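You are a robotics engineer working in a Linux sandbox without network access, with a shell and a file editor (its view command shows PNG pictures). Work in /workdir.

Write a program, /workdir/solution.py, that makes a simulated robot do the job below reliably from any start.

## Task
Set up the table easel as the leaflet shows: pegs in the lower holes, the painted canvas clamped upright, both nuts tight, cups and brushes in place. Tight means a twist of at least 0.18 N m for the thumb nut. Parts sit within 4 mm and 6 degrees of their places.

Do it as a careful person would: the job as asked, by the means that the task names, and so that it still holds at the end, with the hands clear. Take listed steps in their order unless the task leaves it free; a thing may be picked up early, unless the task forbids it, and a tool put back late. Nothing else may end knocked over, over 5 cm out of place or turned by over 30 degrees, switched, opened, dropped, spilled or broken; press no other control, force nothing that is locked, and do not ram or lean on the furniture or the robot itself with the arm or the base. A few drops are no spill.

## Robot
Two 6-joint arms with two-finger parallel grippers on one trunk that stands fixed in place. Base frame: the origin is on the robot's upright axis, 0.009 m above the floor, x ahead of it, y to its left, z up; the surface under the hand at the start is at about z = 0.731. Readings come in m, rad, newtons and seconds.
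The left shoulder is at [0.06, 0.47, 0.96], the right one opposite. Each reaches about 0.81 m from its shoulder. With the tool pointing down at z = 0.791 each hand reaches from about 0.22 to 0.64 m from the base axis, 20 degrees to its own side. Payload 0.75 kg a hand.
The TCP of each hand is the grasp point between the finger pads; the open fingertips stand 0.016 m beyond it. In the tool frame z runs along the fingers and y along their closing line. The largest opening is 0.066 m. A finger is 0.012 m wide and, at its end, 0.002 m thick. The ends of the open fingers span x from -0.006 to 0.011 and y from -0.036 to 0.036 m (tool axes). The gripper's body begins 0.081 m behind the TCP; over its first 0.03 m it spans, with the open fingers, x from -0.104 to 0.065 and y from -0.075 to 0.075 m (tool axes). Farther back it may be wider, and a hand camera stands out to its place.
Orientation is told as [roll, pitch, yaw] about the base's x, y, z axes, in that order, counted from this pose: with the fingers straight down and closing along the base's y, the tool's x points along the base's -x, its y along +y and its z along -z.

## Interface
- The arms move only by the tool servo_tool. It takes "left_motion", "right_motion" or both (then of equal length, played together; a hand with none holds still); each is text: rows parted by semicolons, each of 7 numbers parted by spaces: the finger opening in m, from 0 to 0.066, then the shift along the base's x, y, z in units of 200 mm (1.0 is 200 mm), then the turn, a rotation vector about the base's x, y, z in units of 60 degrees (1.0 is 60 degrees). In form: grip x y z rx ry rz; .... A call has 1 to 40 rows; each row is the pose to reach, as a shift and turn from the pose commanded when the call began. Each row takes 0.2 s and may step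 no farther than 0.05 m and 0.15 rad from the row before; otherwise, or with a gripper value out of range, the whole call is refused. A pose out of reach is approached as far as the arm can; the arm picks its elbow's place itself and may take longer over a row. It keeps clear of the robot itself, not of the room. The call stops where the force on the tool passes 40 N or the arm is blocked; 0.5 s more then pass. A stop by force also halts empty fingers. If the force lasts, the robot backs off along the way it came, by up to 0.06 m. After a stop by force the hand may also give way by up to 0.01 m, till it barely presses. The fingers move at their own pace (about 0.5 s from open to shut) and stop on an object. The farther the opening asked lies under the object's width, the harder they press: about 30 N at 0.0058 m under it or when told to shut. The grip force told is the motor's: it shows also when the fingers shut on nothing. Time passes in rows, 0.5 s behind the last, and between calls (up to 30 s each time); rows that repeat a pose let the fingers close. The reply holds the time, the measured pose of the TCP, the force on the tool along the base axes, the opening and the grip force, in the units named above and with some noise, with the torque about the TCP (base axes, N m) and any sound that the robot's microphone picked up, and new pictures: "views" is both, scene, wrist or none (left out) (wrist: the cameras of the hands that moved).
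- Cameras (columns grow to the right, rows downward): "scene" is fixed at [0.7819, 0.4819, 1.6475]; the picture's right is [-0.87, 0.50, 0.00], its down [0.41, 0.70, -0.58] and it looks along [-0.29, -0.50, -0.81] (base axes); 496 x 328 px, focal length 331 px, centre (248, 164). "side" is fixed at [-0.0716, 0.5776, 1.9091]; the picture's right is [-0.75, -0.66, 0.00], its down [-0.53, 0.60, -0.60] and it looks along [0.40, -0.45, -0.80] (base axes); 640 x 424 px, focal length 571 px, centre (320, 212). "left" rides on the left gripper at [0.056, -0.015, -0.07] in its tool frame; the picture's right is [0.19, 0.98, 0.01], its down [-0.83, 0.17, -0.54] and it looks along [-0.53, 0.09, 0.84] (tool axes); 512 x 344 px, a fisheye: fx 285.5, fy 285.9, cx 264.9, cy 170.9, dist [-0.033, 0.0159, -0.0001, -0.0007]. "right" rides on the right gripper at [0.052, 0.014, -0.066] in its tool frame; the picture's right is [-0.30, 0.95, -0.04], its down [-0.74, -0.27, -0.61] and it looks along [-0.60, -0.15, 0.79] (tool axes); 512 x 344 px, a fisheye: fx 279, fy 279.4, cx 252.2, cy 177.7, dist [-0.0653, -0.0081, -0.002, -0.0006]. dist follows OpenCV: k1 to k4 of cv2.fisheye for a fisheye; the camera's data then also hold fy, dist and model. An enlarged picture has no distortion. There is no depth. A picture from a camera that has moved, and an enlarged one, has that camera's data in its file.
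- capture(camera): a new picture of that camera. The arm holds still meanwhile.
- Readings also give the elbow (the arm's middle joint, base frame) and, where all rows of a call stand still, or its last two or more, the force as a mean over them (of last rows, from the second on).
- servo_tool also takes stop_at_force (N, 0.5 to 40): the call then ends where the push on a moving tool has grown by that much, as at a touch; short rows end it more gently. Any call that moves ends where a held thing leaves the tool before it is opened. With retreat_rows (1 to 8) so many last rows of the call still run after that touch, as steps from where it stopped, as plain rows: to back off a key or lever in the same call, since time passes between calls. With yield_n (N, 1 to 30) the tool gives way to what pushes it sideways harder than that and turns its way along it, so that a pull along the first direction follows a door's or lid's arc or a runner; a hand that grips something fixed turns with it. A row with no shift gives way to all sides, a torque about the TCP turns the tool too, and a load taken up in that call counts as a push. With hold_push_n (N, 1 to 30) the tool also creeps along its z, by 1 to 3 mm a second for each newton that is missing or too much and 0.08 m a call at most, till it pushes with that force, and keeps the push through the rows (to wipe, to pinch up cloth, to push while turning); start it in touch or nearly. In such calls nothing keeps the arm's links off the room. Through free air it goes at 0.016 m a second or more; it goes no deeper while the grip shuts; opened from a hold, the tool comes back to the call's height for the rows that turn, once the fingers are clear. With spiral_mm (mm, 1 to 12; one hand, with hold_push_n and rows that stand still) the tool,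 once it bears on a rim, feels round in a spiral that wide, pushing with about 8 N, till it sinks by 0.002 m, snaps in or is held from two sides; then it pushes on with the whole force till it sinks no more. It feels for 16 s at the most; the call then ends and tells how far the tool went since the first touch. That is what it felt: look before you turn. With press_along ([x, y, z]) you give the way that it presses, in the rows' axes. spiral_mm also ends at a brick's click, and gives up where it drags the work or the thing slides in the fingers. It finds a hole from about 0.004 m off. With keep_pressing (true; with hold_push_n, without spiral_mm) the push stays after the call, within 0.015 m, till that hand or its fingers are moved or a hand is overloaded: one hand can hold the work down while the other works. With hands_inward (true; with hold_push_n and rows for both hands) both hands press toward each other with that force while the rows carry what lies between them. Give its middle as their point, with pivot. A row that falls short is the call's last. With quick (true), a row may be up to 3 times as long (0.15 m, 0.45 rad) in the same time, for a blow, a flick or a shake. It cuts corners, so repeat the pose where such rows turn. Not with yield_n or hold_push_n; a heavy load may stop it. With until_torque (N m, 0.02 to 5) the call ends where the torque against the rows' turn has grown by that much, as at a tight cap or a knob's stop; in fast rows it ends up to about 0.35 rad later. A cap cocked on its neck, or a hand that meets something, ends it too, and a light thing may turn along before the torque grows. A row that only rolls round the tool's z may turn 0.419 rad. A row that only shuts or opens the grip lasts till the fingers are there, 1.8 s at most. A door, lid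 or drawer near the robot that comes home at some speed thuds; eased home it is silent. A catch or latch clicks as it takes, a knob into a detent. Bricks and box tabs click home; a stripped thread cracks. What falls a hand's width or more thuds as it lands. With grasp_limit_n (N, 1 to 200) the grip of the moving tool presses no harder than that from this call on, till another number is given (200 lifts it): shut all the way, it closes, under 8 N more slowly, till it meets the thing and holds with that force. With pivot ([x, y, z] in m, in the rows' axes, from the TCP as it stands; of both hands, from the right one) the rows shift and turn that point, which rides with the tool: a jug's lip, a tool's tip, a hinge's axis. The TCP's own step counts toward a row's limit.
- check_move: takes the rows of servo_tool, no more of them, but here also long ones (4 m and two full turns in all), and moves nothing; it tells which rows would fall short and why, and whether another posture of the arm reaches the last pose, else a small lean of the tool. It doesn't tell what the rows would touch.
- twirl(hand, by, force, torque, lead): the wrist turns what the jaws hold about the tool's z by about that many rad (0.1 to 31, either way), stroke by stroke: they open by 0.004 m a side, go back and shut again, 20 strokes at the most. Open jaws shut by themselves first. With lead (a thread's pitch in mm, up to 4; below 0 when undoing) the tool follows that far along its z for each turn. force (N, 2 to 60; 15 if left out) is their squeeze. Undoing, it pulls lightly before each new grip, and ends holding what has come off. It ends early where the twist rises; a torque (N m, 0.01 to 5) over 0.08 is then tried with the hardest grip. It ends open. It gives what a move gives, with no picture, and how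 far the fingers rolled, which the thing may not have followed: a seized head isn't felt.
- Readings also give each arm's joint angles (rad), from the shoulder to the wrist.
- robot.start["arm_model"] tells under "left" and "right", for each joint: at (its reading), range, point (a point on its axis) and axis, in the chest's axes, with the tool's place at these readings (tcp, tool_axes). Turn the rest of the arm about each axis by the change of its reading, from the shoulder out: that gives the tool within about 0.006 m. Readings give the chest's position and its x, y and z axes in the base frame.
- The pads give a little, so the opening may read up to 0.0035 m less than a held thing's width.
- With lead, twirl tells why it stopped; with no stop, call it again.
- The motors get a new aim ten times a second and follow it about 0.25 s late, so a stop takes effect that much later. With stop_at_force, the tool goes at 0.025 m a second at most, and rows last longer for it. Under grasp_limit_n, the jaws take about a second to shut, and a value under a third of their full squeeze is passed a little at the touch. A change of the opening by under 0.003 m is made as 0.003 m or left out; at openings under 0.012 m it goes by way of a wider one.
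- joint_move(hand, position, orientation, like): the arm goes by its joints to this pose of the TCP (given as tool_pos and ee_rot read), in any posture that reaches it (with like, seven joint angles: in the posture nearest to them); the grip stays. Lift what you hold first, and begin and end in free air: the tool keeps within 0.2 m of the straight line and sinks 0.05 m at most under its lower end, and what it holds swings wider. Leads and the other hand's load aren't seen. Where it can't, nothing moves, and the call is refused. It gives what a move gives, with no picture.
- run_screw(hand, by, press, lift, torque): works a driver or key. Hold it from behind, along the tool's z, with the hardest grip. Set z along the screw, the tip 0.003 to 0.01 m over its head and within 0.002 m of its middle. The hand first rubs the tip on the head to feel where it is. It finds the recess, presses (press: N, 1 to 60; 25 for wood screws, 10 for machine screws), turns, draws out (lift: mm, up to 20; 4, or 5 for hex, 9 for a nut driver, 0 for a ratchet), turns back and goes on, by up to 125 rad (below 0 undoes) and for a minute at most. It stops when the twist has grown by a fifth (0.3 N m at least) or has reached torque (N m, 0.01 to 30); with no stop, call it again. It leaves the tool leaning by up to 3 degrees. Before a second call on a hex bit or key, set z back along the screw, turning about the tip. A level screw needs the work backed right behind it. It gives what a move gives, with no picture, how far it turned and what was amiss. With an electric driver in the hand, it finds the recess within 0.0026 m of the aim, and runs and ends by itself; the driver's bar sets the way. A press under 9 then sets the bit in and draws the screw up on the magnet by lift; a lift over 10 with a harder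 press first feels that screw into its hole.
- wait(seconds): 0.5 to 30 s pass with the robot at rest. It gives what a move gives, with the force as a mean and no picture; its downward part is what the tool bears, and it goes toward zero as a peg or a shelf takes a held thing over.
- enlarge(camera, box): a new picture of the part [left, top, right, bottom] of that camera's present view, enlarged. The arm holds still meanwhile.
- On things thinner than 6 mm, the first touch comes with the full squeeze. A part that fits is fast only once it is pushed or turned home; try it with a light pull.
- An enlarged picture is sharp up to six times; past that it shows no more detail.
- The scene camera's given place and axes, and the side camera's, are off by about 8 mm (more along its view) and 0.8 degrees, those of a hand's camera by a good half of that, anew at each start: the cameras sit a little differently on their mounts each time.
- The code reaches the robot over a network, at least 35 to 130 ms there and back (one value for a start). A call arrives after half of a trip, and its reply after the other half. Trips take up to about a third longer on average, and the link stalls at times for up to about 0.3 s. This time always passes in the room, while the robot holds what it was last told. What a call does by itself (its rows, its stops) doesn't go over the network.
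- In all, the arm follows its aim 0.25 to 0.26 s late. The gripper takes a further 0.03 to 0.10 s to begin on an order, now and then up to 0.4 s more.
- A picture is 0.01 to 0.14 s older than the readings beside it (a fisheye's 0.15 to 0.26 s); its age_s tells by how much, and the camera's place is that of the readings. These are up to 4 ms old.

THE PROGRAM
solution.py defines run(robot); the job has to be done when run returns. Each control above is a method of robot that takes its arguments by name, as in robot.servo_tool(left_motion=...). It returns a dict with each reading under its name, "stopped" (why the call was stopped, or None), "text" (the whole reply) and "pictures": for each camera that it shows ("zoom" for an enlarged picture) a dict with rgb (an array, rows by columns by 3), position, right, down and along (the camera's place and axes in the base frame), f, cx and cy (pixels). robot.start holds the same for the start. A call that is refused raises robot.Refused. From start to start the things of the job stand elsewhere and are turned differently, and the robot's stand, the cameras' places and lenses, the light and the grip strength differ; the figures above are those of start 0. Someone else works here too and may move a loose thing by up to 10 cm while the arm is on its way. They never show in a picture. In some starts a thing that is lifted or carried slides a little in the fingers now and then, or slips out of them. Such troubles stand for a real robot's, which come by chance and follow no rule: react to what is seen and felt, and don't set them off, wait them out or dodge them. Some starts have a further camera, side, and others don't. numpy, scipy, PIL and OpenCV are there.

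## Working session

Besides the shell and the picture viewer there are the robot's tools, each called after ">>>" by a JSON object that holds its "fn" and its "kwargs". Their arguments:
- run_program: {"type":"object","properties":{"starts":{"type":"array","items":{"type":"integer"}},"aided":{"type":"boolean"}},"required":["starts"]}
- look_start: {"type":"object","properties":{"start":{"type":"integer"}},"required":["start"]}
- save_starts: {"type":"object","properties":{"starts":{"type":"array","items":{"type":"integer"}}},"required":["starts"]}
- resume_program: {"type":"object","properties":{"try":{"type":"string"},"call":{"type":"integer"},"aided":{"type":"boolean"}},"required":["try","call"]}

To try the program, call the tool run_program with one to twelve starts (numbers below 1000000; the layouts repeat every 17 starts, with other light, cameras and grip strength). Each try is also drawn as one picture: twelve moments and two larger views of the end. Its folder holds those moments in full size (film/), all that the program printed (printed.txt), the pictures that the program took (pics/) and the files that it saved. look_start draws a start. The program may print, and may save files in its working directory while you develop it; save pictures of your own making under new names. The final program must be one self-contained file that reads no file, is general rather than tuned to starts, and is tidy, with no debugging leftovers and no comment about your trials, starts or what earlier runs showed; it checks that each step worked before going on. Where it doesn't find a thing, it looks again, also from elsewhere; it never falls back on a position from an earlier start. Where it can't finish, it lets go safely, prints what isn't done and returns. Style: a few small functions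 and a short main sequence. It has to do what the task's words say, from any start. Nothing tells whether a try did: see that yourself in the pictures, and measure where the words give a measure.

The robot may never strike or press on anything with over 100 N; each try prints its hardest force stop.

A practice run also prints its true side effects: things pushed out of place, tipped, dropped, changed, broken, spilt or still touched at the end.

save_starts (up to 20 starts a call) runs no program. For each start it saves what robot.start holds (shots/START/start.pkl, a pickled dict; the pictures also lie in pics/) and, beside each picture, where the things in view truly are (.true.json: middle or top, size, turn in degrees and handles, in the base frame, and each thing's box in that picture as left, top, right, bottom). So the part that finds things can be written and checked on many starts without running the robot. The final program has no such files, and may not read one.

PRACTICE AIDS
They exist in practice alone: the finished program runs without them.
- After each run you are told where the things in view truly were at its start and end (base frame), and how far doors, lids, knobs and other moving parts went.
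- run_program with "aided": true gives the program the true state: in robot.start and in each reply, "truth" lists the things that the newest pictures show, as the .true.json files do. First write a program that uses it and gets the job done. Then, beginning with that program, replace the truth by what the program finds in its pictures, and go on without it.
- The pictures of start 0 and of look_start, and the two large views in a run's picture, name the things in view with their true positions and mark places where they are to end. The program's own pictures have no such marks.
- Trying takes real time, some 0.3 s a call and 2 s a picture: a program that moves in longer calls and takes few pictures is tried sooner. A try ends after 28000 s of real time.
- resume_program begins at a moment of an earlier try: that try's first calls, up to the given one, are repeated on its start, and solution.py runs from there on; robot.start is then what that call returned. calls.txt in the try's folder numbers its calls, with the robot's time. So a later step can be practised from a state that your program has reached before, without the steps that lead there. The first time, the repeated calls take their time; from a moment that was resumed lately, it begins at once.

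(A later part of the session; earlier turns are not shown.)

```bash
cd /workdir && cat src/h_skills.py
```

```text
# ---------------------------------------------------------------- handling

IN_HAND = [0.003, 0.001, 0.003, 0.003, 0.15, 0.003]
SHIFT_ONLY = [0.002] * 3 + [0.002] * 3
GRIP_FORCE = {"cup": 15, "canvas": 25}
LOOSE_GRIP = 7                  # a tighter one may wedge an upright in its holder
SIDEWAYS = [mm(size, 0, 0) for size in (6, -6, 13, -13)]
SLIDES = SIDEWAYS + [mm(0, 0, size) for size in (6, -6, 13, -13)]
PROBES = {"upright": 2, "canvas": 2, "peg": 4}      # tries at a seat before looking anew: these parts may swivel in the fingers
LEAD_INS = {"cross rail": 34, "ledge": 34, "clamp": 40}         # these are not pressed before they are past the shoulders
PUSH = 0.06                     # how far a part is swept at a time
EMPTY = 3 * MM                  # shut fingers that are nearer than this hold nothing


def round_point(centre, radius):
    return centre + np.vstack([np.eye(3), -np.eye(3)]) * radius


def update(bench, part, views, spread, passable=1, **options):
    """Fit a part anew. It stays as it was known if the views show next to nothing of it, or give a passable fit only."""
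    fit = bench.refit(part, views, spread, **options)
    if fit.support > 0.5:
        part.pose = fit.pose
    elif fit.count > 25 and fit.merit < passable:
        raise Trouble(f"the {part.name} is not where it should be")


def search_hold(bench, part):
    """Look at the whole of a held part, in case that it has slid or swivelled far in the fingers."""
    pad = inverse(part.local) @ pose(PAD)
    swivels = pad @ hinge(1, np.arange(-36, 37, 9) * DEG) @ inverse(pad)
    drops = np.arange(-0.009, min(part.shape.rows[:, 2].max() - pad[2, 3], 0.07), 0.009)
    views = bench.look_twice(bench.other(part.holder), part.corners(0.035), [part])
    fit = bench.refit(part, views, np.multiply(IN_HAND, (4, 1, 4, 1, 2, 1)), part.pose @ pad, 8 * MM,
                      slides=[swivel @ pose(-Z * drop) for swivel in swivels for drop in drops])
    if fit.support > 0.6:
        part.pose = fit.pose


def update_hold(bench, part, views):
    """See how a part sits in the fingers, in which it may have slid. If that stays unclear, lay it down to take it anew."""
    arm = part.holder
    check_hold(arm, part)
    if part.failures > 1 and part.name not in SMALL:
        search_hold(bench, part)
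    try:
        update(bench, part, views + [arm.picture()], IN_HAND, about=arm.pose @ pose(PAD), tries=24, slides=SLIDES)
    except Trouble:
        if part.failures > 1:
            lay_down(bench, arm, part)
            part.tumbled = True
        raise


def holds(arm, width):
    return width - 0.005 < arm.reading("width") < width + 0.01


def take(bench, arm, part, grip, at):
    """Close the fingers on a part. at is the pose that it has in this grip."""
    turned = inverse(part.pose) @ at
    arm.opening = grip.opening
    if part.holder not in bench.arms:
        bench.park(bench.other(arm))
    bench.go(arm, arm.solve(at @ grip.tool @ STAND_OFF))
    update(bench, part, [bench.zoom(arm, part.corners(0.012))], [0.002] * 3 + [0.012] * 3, passable=0.44, tries=4)
    shift = carry(inverse(at @ grip.tool) @ part.pose @ turned @ grip.tool, PAD) - PAD
    goal = at @ grip.tool @ pose(np.clip(shift / MM, (-1.5, -3, -1), (1.5, 3, 1)) * MM)
    arm.slide(shifted(goal @ pose(-Z * 0.004), Z * MM))
    arm.settle(goal, goal[:3, 2], PAD, 0.8 * MM, tries=4)
    giver, force = part.holder, GRIP_FORCE.get(part.name, 200)
    arm.grip(0, grasp_limit_n=LOOSE_GRIP if part.name == "upright" and not giver else force)
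    if not holds(arm, grip.width) or not (giver in bench.arms or lift(arm, shifted(goal, part.way_out()), force)):
        let_go(arm, grip.opening)
        raise Trouble(f"the fingers did not get the {part.name}")
    part.holder, part.local, part.seat = arm, inverse(grip.tool), None
    if giver in bench.arms:
        let_go(giver)
        bench.park(giver)
    check_hold(arm, part)


def lift(arm, goal, force):
    """Tells whether what the hand holds came free."""
    arm.slide(goal)
    arm.grip(0, grasp_limit_n=force)
    return norm(twist_to(arm.pose, goal)[:3]) < 0.015


def let_go(arm, opening=None):
    arm.relax()
    arm.grip(opening or min(float(arm.reading("width")) + RELEASE + 1 * MM, WIDE_OPEN))
    arm.slide(arm.pose @ STAND_OFF)


def empty_handed(arm):
    return arm.opening > 0 or arm.reading("width") < EMPTY


def check_hold(arm, part):
    if empty_handed(arm):
        raise Trouble(f"the {part.name} has slipped from the fingers")


def line_up(bench, arm, part, seat, at):
    """Bring the part before its seat, and let the other hand's camera measure the one against the other."""
    other = bench.other(arm)
    at = inverse(bench.base.pose) @ at
    bench.find_base(other)
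    at = bench.base.pose @ at
    bench.park(other)
    poised = shifted(at, seat.pose[:3, :3] @ seat.hover)
    bench.go(arm, arm.solve(poised @ inverse(part.local)))
    mouth = seat.pose @ pose(Z * (seat.depth + 0.008))
    points = np.vstack([round_point(carry(mouth, (x, 0, 0)), 0.028) for x in ((-0.06, 0.06) if part.name in RAILS + ("canvas",) else (0,))])
    views = bench.look_twice(other, points, [part] + [thing for thing in bench.things if thing.name == seat.mark_name])
    update_hold(bench, part, views)
    if (poised - part.pose)[:3, 3] @ seat.pose[:3, 2] > 0.012:
        raise Trouble(f"the {part.name} hangs too low in the fingers")
    views.append(bench.zoom(arm, points))
    bench.register(views, seat, part)
    update(bench, part, views, SHIFT_ONLY, reach=3 * MM)
    bench.park(other)
    return at


class Descent:
    """A held part's way into its seat. Places are told in the seat's axes, from where the part is to end."""

    def __init__(self, arm, part, seat, at):
        self.arm, self.part, self.seat, self.at = arm, part, seat, at
        self.axes, self.width = seat.pose[:3, :3], arm.reading("width")

    @property
    def place(self):
        return (self.part.pose[:3, 3] - self.at[:3, 3]) @ self.axes

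    @property
    def entered(self):
        return self.seat.depth - self.place[2]

    def tool(self, aside, height):
        return shifted(self.at, self.axes @ np.r_[aside, height]) @ inverse(self.part.local)

    def move(self, aside, height, force=0, step=0.004):
        self.arm.bear(-self.axes[:, 2] * force, self.part.pose[:3, 3])
        self.arm.slide(self.tool(aside, height), step)
        if not holds(self.arm, self.width):     # the fingers may have slid off onto something else
            let_go(self.arm)
        check_hold(self.arm, self.part)
        return self.place[2]

    def poise(self, aside, height):
        """Tells whether the part got there unhindered."""
        self.move(aside, height + 4 * MM)
        self.arm.settle(self.tool(aside, height), -self.axes[:, 2], self.part.local[:3, 3], 0.45 * self.seat.play)
        return self.place[2] < height + 3 * MM

    def sink(self, aside, force=0):
        """Go down in stages for as long as the part follows. Tells whether it got to the bottom."""
        while self.place[2] > -1 * MM:
            before = self.place[2]
            stage = 0.016 if 0.02 < before < self.seat.depth - 0.03 else 0.007
            height = np.clip(before - stage, -4 * MM, self.seat.depth - 4 * MM)
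            if before - self.move(aside, height, force) < 2 * MM or self.entered < 1.5 * MM:
                break
        return self.place[2] < min(3 * MM, 1.5 * MM + self.seat.depth / 4) or not self.seat.depth

    def run(self):
        """Where the part catches, lift it a little and try to one side."""
        height = self.seat.depth
        for aside in search_pattern(self.seat.play, PROBES.get(self.part.name, 7), 137 * self.part.failures):
            if not self.poise(aside, height + 3 * MM) and self.seat.depth:
                break
            for force in self.seat.forces:
                if self.sink(aside, force):
                    return
                if self.entered < LEAD_INS.get(self.part.name, 5) * MM:
                    break
            height = self.place[2] if self.entered > 5 * MM else self.seat.depth
        self.move(self.place[:2], self.seat.depth + 5 * MM, step=0.01)
        self.move(self.seat.hover[:2], self.seat.hover[2])
        raise Trouble(f"the {self.part.name} sticks")


def search_pattern(step, count, start=0):
    """Places in a plane: the middle, then round it."""
    angles = (start + np.array([0, 120, 240, 180, 300, 60][:count - 1])) * DEG
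    return np.vstack([(0, 0), step * np.c_[np.cos(angles), np.sin(angles)]])


def set_down(bench, arm, part, seat, at):
    if seat.depth:
        at = line_up(bench, arm, part, seat, at)
    else:
        bench.go(arm, arm.solve(shifted(at, seat.hover) @ inverse(part.local)))
    Descent(arm, part, seat, at).run()
    part.holder, part.local, part.seat = seat.holder, seat.local, seat
    let_go(arm)


def misplacement(bench, arm, part, seat):
    """How far the part is seen to lie from its seat, in the seat's axes."""
    guesses = dict(slides=SIDEWAYS) if part.fitted else dict(slides=SLIDES, tries=16)
    for enough in (0.66, 0.58, 0.5):
        views = bench.look_twice(arm, part.corners(0.018), [part])
        bench.register(views, seat, part)
        fit = bench.refit(part, views, LOOSE, **guesses)
        if fit.support > enough:
            part.pose = fit.pose
            return carry(inverse(seat.pose), fit.pose[:3, 3])
        bench.find_base(arm)
    bench.lose(part)
    raise Trouble(f"the {part.name} has not stayed in its place")


def confirm(bench, arm, part, seat):
    """See that the part is in its seat. If it seems not to be, the base may have shifted."""
    for last in (False, True):
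        misplacement(bench, arm, part, seat)
        if seat.bears(part):
            part.local = seat.local
            return
        seen = part.pose
        bench.find_base(arm)
        part.pose = seen if last else seat.pose
    raise Trouble(f"the {part.name} does not sit right")


def lay_down(bench, arm, part, away_from=Z):
    """Put a held part on a free spot of the mat within easy reach, standing as usual if the hand can do that."""
    obstacles, above = bench.round_about(part), pose(Z * 0.04)
    turns = hinge(2, bench.chance.permutation(12) * 30 * DEG)
    spots = sorted(bench.free_spots(part)[::4], key=lambda spot: (norm(spot - away_from) < 0.14, norm(spot - arm.shoulder) > 0.53))
    choices = np.vstack([pose(spot) @ turns @ lie @ spin for lie in lies(part.name) for spin in spins(part.name, 4) for spot in spots])
    choices = choices[obstacles.gap(placed(shape_beads(part.shape), pose(Z * 0.016) @ choices)) > 8 * MM]
    tools = choices @ inverse(part.local)
    series = pose(Z * 3 * MM) @ np.stack([above @ tools, tools, tools @ STAND_OFF], 1)
    costs = strain(arm, series, obstacles, arm.reading("width") + ROOM)
    if not np.isfinite(costs).any():
        raise Trouble(f"there is no room to lay the {part.name} down")
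    tool = tools[np.maximum(costs, 1.2).argmin()]
    bench.go(arm, arm.solve(above @ tool))
    arm.slide(shifted(tool, Z * 8 * MM))
    arm.slide(shifted(tool, -Z * MM), 0.003)
    part.pass_to(None)
    let_go(arm)


def move_aside(bench, thing, place):
    """Move a loose thing away from a place. Tells whether a hand could do that."""
    options = []
    for arm in bench.arms:
        grips = usable_grips(arm, thing.name, thing.fallen)
        options += [(cost + grip.cost, arm, grip, inverse(thing.pose) @ at)
                    for grip, cost, at in zip(grips, *pick_costs(arm, grips, thing, bench.round_about(thing)))]
    cost, arm, grip, turned = min(options, key=lambda option: option[0])
    if np.isfinite(cost):
        locate(bench, thing)
        take(bench, arm, thing, grip, thing.pose @ turned)
        lay_down(bench, arm, thing, place)
    return np.isfinite(cost)


def pushes(bench, part, count=5000):
    """Series of tool poses that push a part along the table, and how poor a place each brings it to."""
    spheres, chance = placed(shape_beads(part.shape), part.pose), bench.chance
    steps = hinge(2, np.arange(24) * 15 * DEG)[:, :, 0] * PUSH
    swept = spheres + (0, 0, 0.012, 0) + steps[:, None, None] * np.array([0.25, 0.5, 0.75, 1])[:, None, None]
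    ends = carry(part.pose, part.shape.middle) + steps[:, :3]
    room = Obstacles([thing for thing in bench.things if thing is not part]).gap(swept[:, -1])
    far = cdist(ends, [arm.shoulder for arm in bench.arms]).min(1)
    costs = 40 * (np.maximum(far, 0.5) - np.minimum(room, 0.06) - 3 * np.minimum(carry(inverse(bench.mat.pose), ends)[:, 0], -0.1))
    costs[bench.round_about(part).gap(swept).min(1) < 0] += 5
    way, touch = chance.integers(24, size=count), chance.choice(spheres[:, :3], count)
    tools = np.tile(np.eye(4), (count, 1, 1))
    tools[:, :3, :3] = facing(chance.normal(size=(count, 3)) * (0.8, 0.8, 0) - Z, chance.normal(size=(count, 3)))
    tools[:, :3, 3] = touch - tools[:, :3, :3] @ PAD
    tools[:, 2, 3] = carry(part.pose, part.shape.rows[:, :3])[:, 2].min() + 4 * MM - (tools[:, 2, :3] @ FINGERTIP.T).min(1)
    series = np.stack([tools] * 5, 1)
    series[..., :3, 3] += steps[way, None, :3] * np.array([[-0.5], [-0.5], [0.2], [0.9], [0.8]]) + np.outer([1, 0, 0, 0, 1], Z * 0.04)
    clear = Obstacles([part]).gap(placed(hand_beads(bench.arms[0], 0), series[:, 1])) > 4 * MM
    return series[clear], (costs[way] + 400 * abs(np.cross(ends[way] - touch, steps[way, :3])[:, 2]))[clear]


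def sweep(bench, part):
    """With shut fingers, push a part toward more room and easier reach. Tells whether a hand could do that."""
    series, costs = pushes(bench, part)
    costs = costs + [strain(arm, series, bench.round_about(part), 0) for arm in bench.arms]
    if not np.isfinite(costs).any():
        return False
    side, best = np.unravel_index(costs.argmin(), costs.shape)
    arm, tools = bench.arms[side], series[best]
    bench.park(bench.other(arm))
    arm.grip(0)
    bench.go(arm, arm.solve(tools[0]))
    for tool in tools[1:]:
        arm.slide(tool, 0.005)
    part.pose = shifted(part.pose, PUSH * unit(tools[3, :3, 3] - tools[2, :3, 3]))
    arm.opening = WIDE_OPEN / 2
    return True


def make_room(bench, part):
    """Get a part that is hard to take to a better place, or move the loose thing that stands most in the way."""
    def gap(thing):
        return Obstacles([thing]).gap(np.r_[place + Z * 0.08, 0][None])

    place = part.pose[:3, 3]
    if part.fallen and (move_aside(bench, part, place) or sweep(bench, part)):
        return
    loose = [thing for thing in bench.things if not thing.holder and thing not in (part, bench.base) and gap(thing) < 0.09]
    if not any(move_aside(bench, thing, place) for thing in sorted(loose, key=gap)) and (part.holder or not sweep(bench, part)):
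        raise Trouble(f"no hand can get the {part.name} to its place")


def recover(bench):
    """After a mishap, take note of what the hands have lost."""
    for arm in bench.arms:
        if empty_handed(arm):
            for part in bench.loads(arm):
                bench.lose(part)
            arm.opening = arm.opening or WIDE_OPEN / 2


def fetch(bench, part, seat):
    """Take the part, and pass it on or set it down and take it anew, till a hand holds it fit for its seat."""
    for attempt in range(9):
        if part.holder not in bench.arms:
            locate(bench, part)
        plan = Plan(bench, part, seat)
        arm, grip = plan.holds[plan.first]
        goal, at = plan.moves.get(plan.first, (None, None))
        if np.isinf(plan.cost) and part.holder in bench.arms:
            lay_down(bench, part.holder, part)
        elif np.isinf(plan.cost) or part.fallen and plan.cost > 9 + 2 * attempt:
            make_room(bench, part)
        elif part.holder is not arm:
            take(bench, arm, part, grip, plan.picks[plan.first])
        elif goal is seat:
            return arm, at
        elif isinstance(goal, Seat):
            set_down(bench, arm, part, goal, at)
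        else:
            taker, grip = plan.holds[goal]
            bench.park(taker)
            bench.go(arm, arm.solve(at @ inverse(part.local)))
            update_hold(bench, part, bench.look_twice(taker, part.corners(0.012), [part]))
            take(bench, taker, part, grip, part.pose)
    raise Trouble(f"the {part.name} won't sit right in the hand")
```

```bash
cd /workdir && cat src/hh_touch.py src/i_nuts.py src/j_main.py; cat tools/dev_trace.py
```

```text
# ---------------------------------------------------------------- pressing with the fingertips

def touches(bench, arm, spot, way, obstacles, count=8000):
    """The cost of bringing shut fingertips along a way to a spot, and the tool's poses before the spot and on it."""
    axes = facing(way + bench.chance.normal(size=(count, 3)) * 0.8, bench.chance.normal(size=(count, 3)))
    axes = axes[axes[:, :, 2] @ way > 0.4]
    ends = FINGERTIP @ np.swapaxes(axes, 1, 2)
    lead = np.clip(np.diff(ends @ way) / (4 * MM), -0.5, 0.5)       # toward the end of their edge that comes first
    tools = np.tile(np.eye(4), (len(axes), 1, 1))
    tools[:, :3, :3], tools[:, :3, 3] = axes, spot - ends[:, 0] * (0.5 - lead) - ends[:, 1] * (0.5 + lead)
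    series = np.stack([pose(-way * 0.018) @ tools @ STAND_OFF, pose(-way * 0.018) @ tools, tools], 1)
    costs = strain(arm, series, obstacles, 0) + np.arccos(axes[:, :, 2] @ way) ** 2
    return costs.min(), series[costs.argmin(), 1:]


def touch(bench, arm, before, on):
    """Shut the fingers and bring them to a part."""
    way = unit(on[:3, 3] - before[:3, 3])
    bench.park(bench.other(arm))
    arm.grip(0)
    bench.go(arm, arm.solve(before))
    arm.settle(shifted(before, way * 4 * MM), way, PAD, 0.8 * MM, tries=4)
    arm.slide(on, 0.003)


def draw_back(arm, before):
    arm.relax()
    arm.slide(before)
    arm.slide(before @ STAND_OFF)
    arm.opening = WIDE_OPEN / 2


@contextlib.contextmanager
def ledge_steadied(bench, arm, busy):
    """Keep a fingertip on the ledge's lip, clear of the busy spheres. A ledge that tips back works the pegs out."""
    ledge = bench.fitted("ledge")
    down, obstacles = -ledge.pose[:3, 2], bench.round_about(ledge)
    spot = min(carry(ledge.pose, LIP_ENDS), key=lambda end: norm(end - arm.shoulder))
    obstacles.spheres = busy
    cost, (before, on) = touches(bench, arm, spot, down, obstacles)
    if np.isinf(cost):
        raise Trouble("no hand can steady the ledge")
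    touch(bench, arm, before, on)
    arm.bear(down * 3, spot)
    arm.slide(shifted(on, down * MM), 0.003)
    try:
        yield
    finally:
        draw_back(arm, before)


def centre_canvas(bench, canvas):
    """The canvas may wander along the ledge as the nuts are turned. Push it back by its edge."""
    seat, side = canvas.seat, 0
    stops = {way: way * (CANVAS_EDGE + 1) * MM for way in (-1, 0, 1)}       # where a push from each side is to end
    for _ in range(6):
        off = misplacement(bench, bench.arm_for(canvas), canvas, seat)[0]
        if abs(off) < 2 * MM:
            return
        stops[side] -= 0.7 * off
        side = np.sign(off)
        spot = carry(seat.pose, (stops[side], 0, 0.045))
        options = [(*touches(bench, arm, spot, -side * seat.pose[:3, 0], bench.round_about(canvas)), arm) for arm in bench.arms]
        cost, (before, on), arm = min(options, key=lambda option: option[0])
        if np.isfinite(cost):
            touch(bench, arm, before, on)
            draw_back(arm, before)


# ---------------------------------------------------------------- turning the nuts

SEATED, TIGHT, TOO_TIGHT = 0.12, 0.27, 0.5      # growth of the twist in a stroke; the grip itself may add 0.09
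NUT_WIDTH, ROUND_NUT = 0.026, 0.038             # the fingers' opening in a stroke and between strokes
OVER_NUT = 0.03                                 # the height that they come from


def best_stroke(bench, nut, home):
    """The arm, and the tool's poses in the nut's frame, for a long clockwise stroke at a small slant."""
    obstacles, options = bench.round_about(nut), []
    for arm in bench.arms:
        for grip in usable_grips(arm, "nut"):
            tools = hinge(2, -np.arange(48) * 15 * DEG) @ shifted(grip.tool, grip.tool[:3, 2] * (5, 5, 0) * MM)
            turning, rising = (np.tile(strain(arm, home @ np.stack([tools, then], 1)[:24], obstacles, grip.opening), 2)
                               for then in (np.roll(tools, -1, 0), pose(Z * OVER_NUT) @ tools))
            for first, count in np.ndindex(24, 12):
                worst = turning[first:first + count].max(initial=0.6 * rising[first + count // 2])
                options.append((10 * grip.cost + worst + 12 / (count + 0.1), arm, tools[first:first + count + 1]))
    _, arm, tools = min(options, key=lambda option: option[0])
    if len(tools) < 4:
        raise Trouble("no hand can turn the nut")
    return arm, tools


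class Winder:
    """A hand that turns a nut stroke by stroke, swinging round the nut's axis."""

    def __init__(self, bench, nut, home):
        self.arm, tools = best_stroke(bench, nut, home)
        self.tool, self.span, self.home = tools[0], 15 * (len(tools) - 1), home
        self.angle = self.entry = self.span // 30 * 15
        self.drift = 0          # how far the nut has drawn the hand aside
        swept = arm_beads(self.arm, self.arm.solve(home @ tools), hand_beads(self.arm, ROUND_NUT)).reshape(-1, 4)
        self.room = swept[swept[:, 3] > 0.012] + (0, 0, 0, 0.015)

    def come(self, bench, nut):
        self.arm.opening = ROUND_NUT
        bench.go(self.arm, self.arm.solve(self.tool_at(self.entry, OVER_NUT)))
        update(bench, nut, [bench.zoom(self.arm, nut.corners(0.012))], LOOSE, tries=20, slides=[pose(-Z * THREAD)])
        self.home = self.home @ pose(np.clip(carry(inverse(self.home), nut.pose[:3, 3]), -4 * MM, 4 * MM) * (1, 1, 0))
        self.arm.slide(self.tool_at(self.entry, 4 * MM))
        self.arm.settle(self.tool_at(self.entry), -self.home[:3, 2], PAD, 0.8 * MM, tries=4)

    def tool_at(self, angle, height=0):
        return self.home @ hinge(2, -angle * DEG, Z * height) @ self.tool

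    def swing(self, angle, pace, **options):
        """Tells whether the hand got to the angle."""
        angles = np.linspace(self.angle, angle, int(abs(angle - self.angle) / pace) + 2)[1:]
        before, ended = self.arm.joints, self.arm.follow(self.arm.solve(self.tool_at(angles)), 0.033, 40, **options)
        self.angle = angle - twist_to(self.tool_at(angle), self.arm.pose)[3:] @ self.home[:3, 2] / DEG
        if ended and self.arm.opening:
            self.arm.learn(before)
        return ended

    def stroke(self, twist, length=36, pace=2):
        """Grip, turn by length in steps of pace (degrees) and open. Tells whether the twist grew by that much."""
        self.swing((self.span - length) / 2, 7)
        self.arm.grip(0, grasp_limit_n=200)
        resisted = holds(self.arm, NUT_WIDTH) and not self.swing((self.span + length) / 2, pace, until_torque=twist)
        gripped = holds(self.arm, NUT_WIDTH)
        self.drift = norm(carry(self.arm.pose, PAD) - carry(self.tool_at(self.angle), PAD))
        self.arm.grip(ROUND_NUT)
        if not gripped:
            raise Trouble("the fingers lost the nut")
        return resisted

    def wind(self):
        """Run the nut down, then turn on till the fingers slip or the easel turns along. Tells whether it is tight."""
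        if not any(self.stroke(SEATED, self.span, 6) and self.stroke(SEATED) for _ in range(3600 // self.span)):
            return False
        for _ in range(2):
            self.stroke(TOO_TIGHT)
        return any(self.drift > 6 * MM or self.stroke(TIGHT) for _ in range(4))

    def leave(self):
        self.swing(self.entry, 7)
        self.arm.slide(self.tool_at(self.entry, OVER_NUT))


def tighten(bench, nut, seat):
    winder = Winder(bench, nut, seat.pose @ pose(-Z * THREAD))
    helper = bench.other(winder.arm)
    with ledge_steadied(bench, helper, winder.room):
        winder.come(bench, nut)
        try:
            tight = winder.wind()
        finally:
            winder.leave()
    bench.park(helper)
    bench.find_base(winder.arm)
    nut.pose = winder.home if tight else nut.pose
    if abs(misplacement(bench, winder.arm, nut, seat)[2] + THREAD) > 2.5 * MM or not tight:
        raise Trouble("the nut is not tight")


# ---------------------------------------------------------------- the job

def loose_part(bench, seat):
    """A part for the seat: the one in hand, else the nearest. One that was lost or never seen is searched for."""
    if seat.name in bench.last_seen or all(thing.fitted for thing in bench.things if thing.name == seat.name):
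        look_for(bench, seat)
    return min((thing for thing in bench.things if thing.name == seat.name and not thing.fitted),
               key=lambda part: part.failures - 9 * bool(part.holder) + norm(part.pose[:3, 3] - seat.pose[:3, 3]))


def put_in(bench, part, seat):
    try:
        if part.holder is bench.base and seat.bears(part):
            arm = bench.arm_for(part)
        else:
            arm, at = fetch(bench, part, seat)
            set_down(bench, arm, part, seat, at)
        confirm(bench, arm, part, seat)
        if part.name == "nut":
            tighten(bench, part, seat)
        part.fitted = True
    except bench.mishaps:
        part.failures += 1
        raise


def install(bench, seat, tries=14):
    """Get a part into its seat and see that it is there."""
    for _ in range(tries - 1):
        try:
            return put_in(bench, loose_part(bench, seat), seat)
        except bench.mishaps:
            recover(bench)
    return put_in(bench, loose_part(bench, seat), seat)


def go_over(bench):
    """See that the parts that only rest on the pegs are still in their places."""
    centre_canvas(bench, bench.fitted("canvas"))
    for part in map(bench.fitted, ("canvas", "ledge", "clamp")):
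        confirm(bench, bench.arm_for(part), part, part.seat)


def withdraw(bench):
    """Lay down what the hands still hold, and take them out of the way."""
    for arm in bench.arms:
        with contextlib.suppress(*bench.mishaps):
            for part in bench.loads(arm):
                lay_down(bench, arm, part)
            bench.park(arm)


def run(robot):
    bench = Bench(robot)
    steps = leaflet_steps(bench.base)
    try:
        bench.survey()
        take_stock(bench, [seat.name for seat in steps])
        while steps:
            install(bench, steps[0])
            steps.pop(0)
        go_over(bench)
    except bench.mishaps as trouble:
        print(f"Stopped: {trouble}.", *(f"Not done: {seat.name}." for seat in steps))
    finally:
        withdraw(bench)
import sys, traceback, resource
MAIN = Bench
BENCH = []
def now(): return f"[{BENCH[0].arms[0].robot.n} t{BENCH[0].arms[0].reply['time_s']:.0f} cpu{time.process_time():.0f}]"
def callers(): return [f.name for f in traceback.extract_stack() if f.name not in ('wrap', 'callers', '<genexpr>', '<lambda>')]
def wrap(owner, name):
    def deco(g):
        f = getattr(owner, name) if owner else globals()[name]
        def wrap(*a, **k): return g(f, *a, **k)
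        setattr(owner, name, wrap) if owner else globals().__setitem__(name, wrap)
    return deco
@wrap(Trouble, '__init__')
def _(f, e, *a): f(e, *a); log('  TROUBLE', now(), a, [c for c in callers() if c != '_'][-6:])
@wrap(Bench, '__init__')
def _(f, b, r): BENCH[:] = [b]; f(b, r)
@wrap(Bench, 'refit')
def _(g, b, th, views, *a, **k):
    f = g(b, th, views, *a, **k); C = [c for c in callers() if c not in ('_', 'update', 'judge')]
    if 'likeliest' in C: return f
    if f.support < .68 or C[-1] in ('misplacement', 'line_up', 'update_hold'): show(views, [(th.shape, f.pose)], C[-1] + '_' + th.name)
    if f.support < .62 or C[-1] in ('misplacement', 'update_hold'): pickle.dump(dict(tag=C[-1], result=f.pose, views=[dict(pack(v), free=v.free, cast=v.cast, doubt=v.doubt) for v in views], name=th.name, pose=th.pose, a=a, k=k, things=[(t.name, t.pose) for t in b.things if t is not th], mat=b.mat.pose), open(f'fit{SHOTS[0]:03d}.pkl', 'wb'))
    log('   ', SHOTS[0], C[-1], th.name, 'moved', (twist_to(th.pose, f.pose) / U6).round(1), 'sup', round(f.support, 2), f.count, round(f.merit, 2)); return f
@wrap(Bench, 'register')
def _(f, b, views, seat, part):
    if seat.name in ('nut', 'peg') and len(views) == 3: pickle.dump(dict(views=[dict(pack(v), free=v.free, cast=v.cast, doubt=v.doubt) for v in views], name=part.name, pose=part.pose, seat=seat.local, things=[(t.name, t.pose) for t in b.things if t is not part], mat=b.mat.pose), open(f'reg{SHOTS[0]:03d}.pkl', 'wb'))
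    p = [v.pose[:3, 3].copy() for v in views]; f(b, views, seat, part); log('    register', *[f'{((v.pose[:3, 3] - q) / MM).round(1)}~{(np.diag(v.doubt)[:2] ** .5 / MM).round(1)}' for v, q in zip(views, p)])
@wrap(None, 'likeliest')
def _(f, b, g, name, *a):
    s, t = f(b, g, name, *a); log('  likeliest', name, a, round(s, 2), (t.pose[:3, 3] / MM).round(), round(yaw_of(t.pose) / DEG), 'tilt', round(np.arccos(min(t.pose[2, 2], 1)) / DEG)); return s, t
@wrap(Plan, '__init__')
def _(f, p, b, part, seat):
    f(p, b, part, seat); a, g = p.holds[p.first]; m = p.moves.get(p.first, [None])[0]
    log('  plan', now(), part.name, round(p.cost, 2), a.name, 'pad', (carry(g.tool, PAD) / MM).round(), 'z', g.tool[:3, 2], 'y', g.tool[:3, 1].round(), 'seat' if m is seat else ('stand', m.local[:3, 3].round(3).tolist()) if isinstance(m, Seat) else m)
@wrap(Descent, 'sink')
def _(f, d, aside, force=0):
    p = d.place / MM; r = f(d, aside, force); log('    sink', (np.array(aside) / MM).round(1), force, p.round(1), '->', (d.place / MM).round(1), (twist_to(d.at, d.part.pose)[3:] @ d.axes / DEG).round(1), 'F', (d.arm.reading('wrist_force') @ d.axes).round(), 'w', round(d.arm.reading('width') / MM, 1), d.arm.reading('grasp_force'), now()); return r
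@wrap(None, 'misplacement')
def _(f, b, arm, part, seat):
    r = f(b, arm, part, seat); log('  MISPLACED', part.name, (r / MM).round(1), 'tilt', round(np.arccos(min(1, part.pose[:3, 2] @ seat.pose[:3, 2])) / DEG, 1)); return r
@wrap(Winder, 'swing')
def _(f, w, *a, **k):
    r = f(w, *a, **k)
    if k:
        w.count = getattr(w, 'count', 0) + 1
        if not r or a[1] == 2 or w.count % 6 == 1: log('    stroke', w.count, w.arm.name, w.span, a, k['until_torque'], 'STOP' if not r else '', round(w.angle), ((carry(inverse(w.tool_at(w.angle)) @ w.arm.pose, PAD) - PAD) @ w.tool[:3, :3].T / MM).round(1), 'T', (w.arm.reading('ft_torque') @ w.home[:3, 2]).round(2), 'F', (w.arm.reading('wrist_force') @ w.home[:3, :3]).round(), w.arm.reading('width'), now())
    return r
@wrap(None, 'install')
def _(f, b, seat, *a):
    k = sum(t.fitted for t in b.things); save(b, f's{k}'); log('STEP', k, seat.name, now()); return f(b, seat, *a)
@wrap(None, 'tighten')
def _(f, b, *a): save(b, f'n{sum(t.fitted for t in b.things)}'); return f(b, *a)
@wrap(None, 'touch')
def _(f, b, a, before, on): f(b, a, before, on); log('  touch', a.name, (unit(on[:3, 3] - before[:3, 3]) @ on[:3, :3]).round(2), (twist_to(on, a.pose)[:3] / MM).round(1), a.reading('wrist_force'), now()); a.on = on
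@wrap(Winder, 'wind')
def _(f, w):
    a = BENCH[0].other(w.arm); tell = lambda: log('  helper', (twist_to(a.on, a.pose)[:3] / MM).round(1), a.reading('wrist_force'))
    tell(); r = f(w); tell(); return r
@wrap(None, 'withdraw')
def _(f, b):
    save(b, 'end'); f(b); print('fitted', sum(t.fitted for t in b.things), now(), 'MB', resource.getrusage(0).ru_maxrss // 1000)
@wrap(None, 'take_stock')
def _(f, b, *a):
    E = np.array([twist_to(b.base.pose, v.pose @ s) / U6 for v, s, k in b.sightings]); log('SURVEY', len(E), np.sqrt((E ** 2).mean(0)), now()); f(b, *a)
@wrap(None, 'run')
def _(f, robot):
    try:
        if 'STATE' not in globals(): return f(Counted(robot))
        b = resumed(robot); S = leaflet_steps(b.base)
        for t in b.things:
            if t.holder is b.base: t.seat = min((s for s in S if s.name == t.name), key=lambda s: norm(s.pose[:3, 3] - t.pose[:3, 3]))
        try:
            for k in KS:
                if k == 16: go_over(b); continue
                part = next((t for t in b.things if t.holder is b.base and t.seat is S[k]), None)
                if part and part.name == 'nut': part.fitted = False; tighten(b, part, S[k]); part.fitted = True
                elif not part: install(b, S[k])
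        except Trouble as e: print(e)
        withdraw(b)
    except Exception: log(traceback.format_exc()); raise
```

```bash
cd /workdir && cat src/f_bench.py
```

```text
# ---------------------------------------------------------------- the bench

class Trouble(Exception):
    """A step did not work out."""


TABLE_GUESS = 0.742
OVERVIEWS = [((0.36, 0.10, 0.42), (0.40, 0.0)), ((0.30, 0.08, 0.40), (0.33, -0.03)), ((0.38, 0.16, 0.40), (0.46, 0.03))]


def slab(low, high, at=np.eye(4)):
    return Thing("furniture", Shape().solid(np.divide(low, MM), np.divide(high, MM)), at)


def surroundings(mat):
    """What stands round the mat: the table, the wall, a cloth and the leaflet."""
    return [slab((-0.21, -0.7, -0.3), (0.7, 0.9, -0.006), mat), slab((-0.8, -1, -0.3), (0.7, -0.65, 1), mat),
            slab((0.16, -0.7, -0.1), (0.45, -0.42, 0.1), mat),
            slab((0, -0.2, -0.1), (0.2, 0.27, 0.31), mat @ hinge(1, 25 * DEG, (0.185, 0, -0.006)))]


class Seat(Thing):
    """Where a part goes on the base. It comes down its own z by depth (mm); mark is what it has to meet."""

    def __init__(self, name, base, at, depth, mark=BASE, play=2.5, leans=(0,), aside=0, forces=(0, 10)):
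        super().__init__(name, SHAPES[name], at)
        self.holder, self.depth, self.mark, self.play, self.leans = base, depth * MM, mark, play * MM, np.array(leans) * DEG
        self.mark_name, self.forces = "base" if mark is BASE else "upright", forces
        self.seat, self.hover = self, np.array([0, -aside, depth + 14]) * MM
        self.risk = 4 if name == "peg" and not depth else 2     # of setting a part down here on its way

    def bears(self, part):
        """Whether the part lies in this seat."""
        limits = np.array({"canvas": (3.5, 4.5, 4), "peg": (4.5, 4.5, 2.5)}.get(part.name, (4.5, 4.5, 3.5))) * MM
        there = inverse(self.pose) @ part.pose
        there[2, 3] -= np.clip(there[2, 3], -THREAD * (part.name == "nut"), 0)
        return (abs(there[:3, 3]) < limits).all() and there[2, 2] > np.cos(6 * DEG)


def mm(x, y, z, axes=None):
    return pose(np.array([x, y, z]) * MM, axes)


def leaflet_steps(base):
    feet = [socket @ mm(0, 0, SOCKET_FLOOR) for socket in SOCKETS]
    middle = feet[0] @ mm(60, 0, 0)
    posts = [Shape().join(SHAPES["upright"], foot) for foot in feet]
    both = Shape().join(posts[0], np.eye(4)).join(posts[1], np.eye(4))
    peg = mm(0, 9, PEG_HOLES[0], turn(X * 90 * DEG))
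    return [*(Seat("upright", base, foot, 33.7, play=1.4, forces=(0, 10, 22)) for foot in feet),
            Seat("cross rail", base, middle @ mm(0, 0, 35.4), STUD_TIP - 35.4, both),
            *(Seat("peg", base, foot @ peg, 16, post, play=1.4, forces=(0,)) for foot, post in zip(feet, posts)),
            Seat("ledge", base, middle @ mm(0, -10, 65.5), STUD_TIP - 65.5, both),
            Seat("canvas", base, middle @ mm(0, -15.2, 78.5), 7, both, leans=(2, 6, 10), aside=10, forces=(0,)),
            Seat("clamp", base, middle @ mm(0, -6.5, 172.5), STUD_TIP - 172.5, both),
            Seat("head rail", base, middle @ mm(0, 0, SHOULDER), STUD_TIP - SHOULDER, both),
            *(Seat("nut", base, foot @ mm(0, 0, STUD_TIP - 4), 4, post, play=1.4, forces=(0,)) for foot, post in zip(feet, posts)),
            *(Seat("cup", base, mm(*place, PLATE - CUP_DEPTH), CUP_DEPTH, play=1.4) for place in CUP_PLACES),
            *(Seat(name, base, mm(*place, PLATE - BRUSH_DEPTH), BRUSH_DEPTH, play=1.4) for name, place in BRUSH_PLACES.items())]


class Bench:
    """Both arms and what is known of the things before them."""

    def __init__(self, robot):
        reply = dict(robot.start)
        self.arms = [Arm(robot, name, reply) for name in ("left", "right")]
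        self.floor = TABLE_GUESS
        self.unexplored = [slab((0.2, -1, 0), (1, 1, self.floor + 0.15)), slab((0.5, -1, 0), (1, 1, self.floor + 0.26)),
                           slab((0.15, -1, 0), (1, -0.56, 2))]
        self.furniture = [slab((-0.3, -0.7, 0), (0.175, 0.7, 0.838)), slab((-0.3, -0.7, 0), (0.13, 0.7, 1))]
        self.base, self.mat = Thing("base", BASE, np.eye(4)), None
        self.things, self.sightings, self.last_seen = [], [], {}
        self.chance, self.mishaps = np.random.default_rng(0), (Trouble, robot.Refused)

    def other(self, arm):
        return self.arms[arm is self.arms[0]]

    def arm_for(self, thing):
        """The arm on a thing's side, with the other one out of its way."""
        arm = self.arms[int(thing.pose[1, 3] < 0)]
        self.park(self.other(arm))
        return arm

    def loads(self, arm):
        return [thing for thing in self.things if thing.holder is arm]

    def fitted(self, name):
        return next(thing for thing in self.things if thing.name == name and thing.fitted)

    def lose(self, part):
        self.last_seen[part.name] = carry(part.pose, part.shape.middle)
        self.things.remove(part)

    def hand(self, arm):
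        """Spheres that fill the hand and what it holds."""
        loads = [placed(shape_beads(thing.shape), thing.local) for thing in self.loads(arm)]
        return np.vstack([hand_beads(arm, arm.opening)] + loads)

    def body(self, arm):
        return arm_beads(arm, arm.joints, hand_beads(arm, arm.reading("width")))

    def obstacles(self, arm):
        things = [thing for thing in self.things if thing.holder is not arm]
        return Obstacles(things + self.furniture + self.unexplored, self.body(self.other(arm)))

    def round_about(self, part):
        return Obstacles([thing for thing in self.things if thing is not part] + self.furniture)

    def free_spots(self, part):
        """Places on the mat away from everything but the part, the roomiest first."""
        spots = carry(self.mat.pose, np.mgrid[-150:151:15, -375:376:15, 0:1].reshape(3, -1).T * MM)
        room = Obstacles([thing for thing in self.things if thing is not part]).gap(np.insert(spots + Z * 0.03, 3, 0, 1)[:, None])
        level = cdist(spots, carry(self.mat.pose, MAT.rows[MAT.rows[:, 2] > 0.01, :3])).min(1) > 0.03
        return spots[[k for k in np.argsort(-room) if level[k] and room[k] > 0.035]]

    def stands(self, part):
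        """Places where a small part can be set down to be taken anew."""
        if part.name not in SMALL:
            return []
        holes = [Seat("peg", self.base, mm(*place, PLATE - BRUSH_DEPTH), BRUSH_DEPTH) for place in BRUSH_PLACES.values() if part.name == "peg"]
        plate = [Seat(part.name, self.base, mm(x, y, PLATE), 0) for x in (0, -78, 90) for y in (-56, 56)]
        spots = self.free_spots(part)
        mat = [Seat(part.name, None, pose(spot), 0) for y in (0, -0.15, 0.15) for spot in spots[abs(spots[:, 1] - y) < 0.08][:1]]
        return holes + plate + mat

    def go(self, arm, goal):
        """Move through free air. A load is kept back from the table's edge if that can be done."""
        obstacles, hand = self.obstacles(arm), self.hand(arm)

        def gaps(joints, loads=()):
            over_mat = [inverse(self.mat.pose) @ arm.tool_at(joints) @ load.local @ pose(load.shape.middle) for load in loads]
            return np.stack([obstacles.gap(arm_beads(arm, joints, hand))] + [at[:, 0, 3] + 0.13 for at in over_mat], 1)

        path = route(arm, goal, functools.partial(gaps, loads=self.loads(arm)), self.chance) or route(arm, goal, gaps, self.chance)
        if not path or not arm.travel(path):
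            raise Trouble(f"the {arm.name} arm did not get through")

    def park(self, arm):
        joints = arm.solve(pose((0.27, 0.04 + 0.48 * arm.side, self.floor + 0.34), TOOL_DOWN))
        if abs(joints - arm.joints).max() > 0.3:
            self.go(arm, joints)

    def overview(self, arm):
        """Wide pictures of the middle of the table, from high up."""
        self.park(self.other(arm))
        views = []
        for eye, target in OVERVIEWS:
            mirror, up = np.array([1, arm.side, 1]), Z * self.floor
            self.go(arm, arm.solve(sighting_pose(arm, eye * mirror + up, np.r_[target, 0] * mirror + up)))
            views.append(arm.picture())
        return views

    def zoom(self, arm, points):
        arm.lens.pose = arm.pose @ arm.mount
        view = arm.picture(box_around(arm.lens, points))
        for sphere in self.body(self.other(arm)):
            radius = 1.2 * view.focus[0] * sphere[3] / norm(sphere[:3] - view.pose[:3, 3])
            cv2.circle(view.free, np.clip(view.pixels(sphere[:3]), -9999, 9999).astype(int).tolist(), int(radius), 0, -1)
        if self.mat:
            self.balance(view)
        return view

    def balance(self, view):
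        """Take the mat's colour, as this camera shows it, as the view's measure for colours."""
        places = carry(self.mat.pose, np.mgrid[-160:161:8, -390:391:8, 0:1].reshape(3, -1).T * MM)
        pixels = view.pixels(places[Obstacles(self.things).gap(np.insert(places, 3, 0, 1)[:, None]) > 0.015])
        pixels = pixels[view.shows(pixels)]
        if len(pixels) > 300:
            view.arm.casts.append(np.median(chroma(sample(view.blurred(1), pixels)), 0))
        view.cast = np.median(view.arm.casts or [view.cast], 0)

    def look(self, arm, points, subjects=(), earlier=(), steep=0.4):
        """An enlarged picture of some points, from a place with a free sight that differs from the earlier views'."""
        target, count = points.mean(0), 6000
        outward = unit(self.chance.normal(size=(count, 3)) + 2 * steep * Z)
        far = 0.13 + 0.26 * self.chance.uniform(size=count) ** 2
        eyes = target + outward * (far[:, None] + 0.4 * norm(np.ptp(points, axis=0)))
        joints = arm.solve(sighting_pose(arm, eyes, target, self.chance.uniform(-np.pi, np.pi, count)))
        cost = norm((joints - arm.joints) * (1, 1, 1, 0.4, 0.5, 0.3)) + 25 * np.maximum(far - 0.2, 0)
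        cost += 8 * np.maximum(steep - outward[:, 2], 0) / (1.4 - steep)
        for view in earlier:
            cost += 4 * (outward @ unit(view.pose[:3, 3] - target)) ** 4
        near = np.flatnonzero(leeway(joints) > 0.08)
        near = near[cost[near].argsort()]
        near = near[self.obstacles(arm).gap(arm_beads(arm, joints[near], self.hand(arm))) > 0.025][:120]
        if not len(near):
            raise Trouble(f"the {arm.name} camera has no place to look from")
        rays = points[:, None] + np.geomspace(0.06, 1, 16)[:, None] * (eyes[near, None, None] - points[:, None])
        covers = Obstacles([thing for thing in self.things if thing not in subjects] + self.furniture, self.body(self.other(arm)))
        hidden = (covers.gap(np.insert(rays, 3, 0, -1)) < 2 * MM).mean(1)
        self.go(arm, joints[near[(cost[near] + 6 * hidden).argmin()]])
        return self.zoom(arm, points)

    def look_twice(self, arm, points, subjects):
        first = self.look(arm, points, subjects)
        return [first, self.look(arm, points, subjects, [first])]

    def refit(self, thing, views, spread, about=None, reach=5 * MM, tries=1, slides=()):
        """Fit a thing anew in some views, with the other things as what may hide it.

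        Further guesses come from the slides (poses in its own frame) and, while the fit is poor, from chance."""
        covers = [(other.shape, other.pose) for other in self.things
                  if other is not thing and norm(other.pose[:3, 3] - thing.pose[:3, 3]) < 0.3] + [(MAT, shifted(self.mat.pose, -Z * 2 * MM))]
        about = thing.pose if about is None else about
        fit_from = functools.partial(Fit, views, thing.shape, spread=spread, frame=about, covers=covers, reach=reach, slack=1)

        def worth(fit):
            return fit.merit - 0.01 * norm(twist_to(np.eye(4), inverse(about) @ fit.pose @ inverse(thing.pose) @ about) / spread)

        best = max((fit_from(thing.pose @ slide) for slide in [np.eye(4), *slides]), key=worth)
        for attempt in range(1, tries):
            if best.support > 0.76:
                break
            start, share = (thing.pose, 1) if attempt % 2 else (best.pose, 0.5)
            step = self.chance.normal(size=6) * spread * 1.5 * (self.chance.uniform(size=6) < share)
            guess = about @ nudged(np.eye(4), step) @ inverse(about) @ start
            best = max(best, fit_from(fit_from(guess, reach=2 * reach).pose), key=worth)
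        return best

    def register(self, views, seat, part):
        """Shift the views' cameras so that each sees the seat's mark just where the model has it."""
        covers = [(thing.shape, thing.pose) for thing in self.things if thing is part or thing.name != seat.mark_name]
        for view in views:
            fit = Fit([view], seat.mark, self.base.pose, [0.002, 0.002, 0.0005] + [1e-4] * 3, view.pose, covers, 4 * MM)
            if fit.support > 0.4:
                view.pose = shifted(view.pose, self.base.pose[:3, 3] - fit.pose[:3, 3])
            trust = fit.knowledge[:3, :3] * (fit.support > 0.4) + np.eye(3) / (1.5 * MM) ** 2
            view.doubt = np.linalg.inv(trust) + np.eye(3) * (np.interp(fit.support, (0.4, 0.75), (1.2, 0.3)) * MM) ** 2

    def find_base(self, arm):
        """Make sure where the base stands now."""
        for attempt in range(3):
            view = self.look(arm, self.base.corners(0.02 + 0.04 * attempt) * (1, 1, 0) + Z * (self.floor + 0.03), [self.base])
            fit = self.refit(self.base, [view], ON_TABLE)
            if fit.support < 0.6:
                found = search_base(view, self.base.pose[:3, 3], 0.13, yaw_of(self.base.pose) + np.arange(-30, 31, 2) * DEG)
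                self.base.pose = flat_pose(*found.pose[:2, 3], self.base.pose[2, 3], yaw_of(found.pose))
                fit = self.refit(self.base, [view], ON_TABLE)
            if fit.support > 0.6:
                self.base.pose = fit.pose
                return
        raise Trouble("the base is not to be seen")

    def sight_base(self, view, span):
        """Fit the base in a view and keep the result for the calibration."""
        fit = search_base(view, self.base.pose[:3, 3], span, yaw_of(self.base.pose) + np.arange(-6, 7, 2) * DEG)
        if fit.support > 0.62 and fit.count > 330:
            self.sightings.append((view, inverse(view.pose) @ fit.pose, fit.knowledge))

    def calibrate(self):
        self.base.pose = calibrate(self.arms, self.sightings, self.base.pose)
        self.floor = self.base.pose[2, 3] - FEET * MM
        for view, _, _ in self.sightings:
            view.pose = view.arm.camera_for(view.told_joints)

    def varied_postures(self, arm, count):
        """Postures that differ as much as they can and all show the base."""
        chance, target = np.random.default_rng(1), carry(self.base.pose, (0, 0, 0.03))
        tools = [sighting_pose(arm, target + unit(chance.normal(size=3) * 0.8 + Z) * chance.uniform(0.28, 0.33),
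                               target + self.base.pose[:3, 0] * chance.uniform(-0.04, 0.04), chance.uniform(-np.pi, np.pi))
                 for _ in range(1500)]
        joints = arm.solve([tool for tool in tools if tool[2, 2] < -0.3])
        joints = joints[leeway(joints) > 0.1]
        joints = joints[self.obstacles(arm).gap(arm_beads(arm, joints, self.hand(arm))) > 0.04]
        chosen, weights = [arm.joints], (2, 2, 2, 1, 1.5, 0.5)
        for _ in range(count):
            chosen.append(joints[cdist(joints * weights, np.array(chosen) * weights).min(1).argmax()])
        return sorted(chosen[1:], key=lambda q: q[5])

    def survey(self):
        """Find the base, and calibrate the arms by looking at it from many sides."""
        views = self.overview(self.arms[0]) + self.overview(self.arms[1])
        fit = max((search_base(view, np.array([0.45, 0, self.floor]), 0.25, np.arange(0, 360, 3) * DEG)
                   for view in views[::2]), key=lambda fit: fit.support ** 2 * min(fit.count, 600))
        self.base.pose = fit.pose
        for view in views:
            self.sight_base(view, 0.06)
        self.calibrate()
        corners = np.array([(x, y, 0.02) for x in (-0.15, 0.15) for y in (-0.08, 0.08)])
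        for arm in self.arms[::-1]:
            self.park(self.other(arm))
            for joints in self.varied_postures(arm, 5):
                self.go(arm, joints)
                self.sight_base(self.zoom(arm, carry(self.base.pose, corners)), 0.03)
                self.calibrate()
        self.furnish([view for view, _, _ in self.sightings])

    def furnish(self, views):
        fit = search_mat(views, np.r_[self.base.pose[:2, 3], self.floor])
        if fit.support < 0.4:
            raise Trouble("the project board is not to be seen")
        self.mat, self.things = Thing("mat", MAT, fit.pose), [self.base]
        self.furniture = [self.mat] + self.furniture + surroundings(fit.pose)
        self.unexplored = [slab((-0.2, -0.6, 0), (0.4, 0.5, 0.125), fit.pose), slab((0.02, -0.2, 0), (0.4, 0.25, 0.24), fit.pose)]
        for view in views * 2:
            self.balance(view)

    def scan(self, places):
        """Overlapping pictures of the table round some places, from above."""
        views = []
        for place in sorted(places, key=lambda place: -place[1]):
            square = slab((-0.11, -0.11, 0), (0.11, 0.11, 0), pose((*place, self.floor + 0.02)))
            views.append(self.look(self.arm_for(square), square.corners(0), self.things + self.furniture, views[-1:], steep=0.93))
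        return views
```

```bash
cd /workdir && ls runs/064_start101 | head -50; cat tmp/u3.py | head -40; grep -n "search_hold\|update_hold\|TROUBLE" runs/064_start101/log.txt | cut -c1-170
```

```text
calls.txt
film
film.png
fit001.pkl
fit003.pkl
fit005.pkl
fit006.pkl
fit009.pkl
fit010.pkl
fit012.pkl
fit013.pkl
fit015.pkl
log.txt
pics
printed.txt
solution.py
state_end.pkl
state_s1.pkl
v001_update_hold_upright.jpg
v002_line_up_upright.jpg
v003_update_hold_upright.jpg
v004_line_up_upright.jpg
v005_search_hold_upright.jpg
v006_update_hold_upright.jpg
v007_line_up_upright.jpg
v008_find_base_base.jpg
v009_search_hold_upright.jpg
v010_update_hold_upright.jpg
v011_line_up_upright.jpg
v012_update_hold_upright.jpg
v013_update_hold_upright.jpg
v014_line_up_upright.jpg
v015_misplacement_upright.jpg
exec(open('/workdir/tools/lib.py').read())
def load(f):
    D=pickle.load(open(f,'rb'))
    b=Bench(R0); b.mat=Thing('mat',MAT,D['mat']); b.things=[Thing(n,BASE if n=='base' else SHAPES[n],p) for n,p in D['things']]
    th=Thing(D['name'],SHAPES.get(D['name'],BASE),D['pose']); V=[]
    for d in D['views']:
        v=unpack(d); v.free=d['free']; v.cast=d['cast']; v.doubt=d['doubt']; V.append(v)
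    return D,b,th,V
R0=fake(0)
if __name__=='__main__':
  out=[]
  for f in sorted(glob.glob('runs/059_*/fit*.pkl')+glob.glob('runs/060_*/fit*.pkl')):
    D,b,th,V=load(f)
    if D['tag']!='update_hold': continue
    th.pose=D['result']; fit=b.refit(th,V,*D['a'],about=D['k']['about'],reach=3*MM)
    out.append((round(fit.accord,2),round(fit.support,2),f[14:-4],D['name']))
  out.sort(); print(len(out)); print('; '.join(' '.join(map(str,o)) for o in out[:60]))
8:    1 update_hold upright moved [ 16.6   1.5  -2.5   1.3 -13.2  -0.1] sup 0.85 337 0.67
13:  TROUBLE [256 t451 cpu5] ('the upright sticks',) ['_run_code', '<module>', 'install', 'put_in', 'set_down', 'run']
16:    3 update_hold upright moved [ 7.5  0.4 -2.2  0.6 -4.1  0.1] sup 0.72 385 0.7
21:  TROUBLE [304 t512 cpu11] ('the upright sticks',) ['_run_code', '<module>', 'install', 'put_in', 'set_down', 'run']
24:    5 search_hold upright moved [ 50.6   3.1 -12.5   2.3 -38.1   0.1] sup 0.46 186 0.74
25:    6 update_hold upright moved [-1.8  0.5 -2.6 -0.1  2.4 -0. ] sup 0.66 370 0.67
30:  TROUBLE [355 t584 cpu21] ('the upright sticks',) ['_run_code', '<module>', 'install', 'put_in', 'set_down', 'run']
33:    9 search_hold upright moved [-1.8 -0.2  6.5  0.1 -1.9  0. ] sup 0.42 435 0.61
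34:    10 update_hold upright moved [-2.8 -0.1  1.2  0.1 -0.  -0. ] sup 0.67 351 0.65
39:  TROUBLE [410 t660 cpu32] ('the upright sticks',) ['_run_code', '<module>', 'install', 'put_in', 'set_down', 'run']
42:    11 search_hold upright moved [ 22.9   1.4 -37.2   0.5 -17.7   0.1] sup 0.81 405 0.85
43:    12 update_hold upright moved [ 0.8 -0.1  0.2  0.  -0.3  0. ] sup 0.81 454 0.79
44:  TROUBLE [430 t701 cpu40] ('the upright hangs too low in the fingers',) ['_run_code', '<module>', 'install', 'put_in', 'set_down', 'line_up']
47:    12 search_hold upright moved [-2.3 -0.3  0.6 -0.   0.5 -0. ] sup 0.71 428 0.7
48:    13 update_hold upright moved [ 1.7 -0.7 -1.1 -0.2  0.3  0. ] sup 0.84 336 0.72
```

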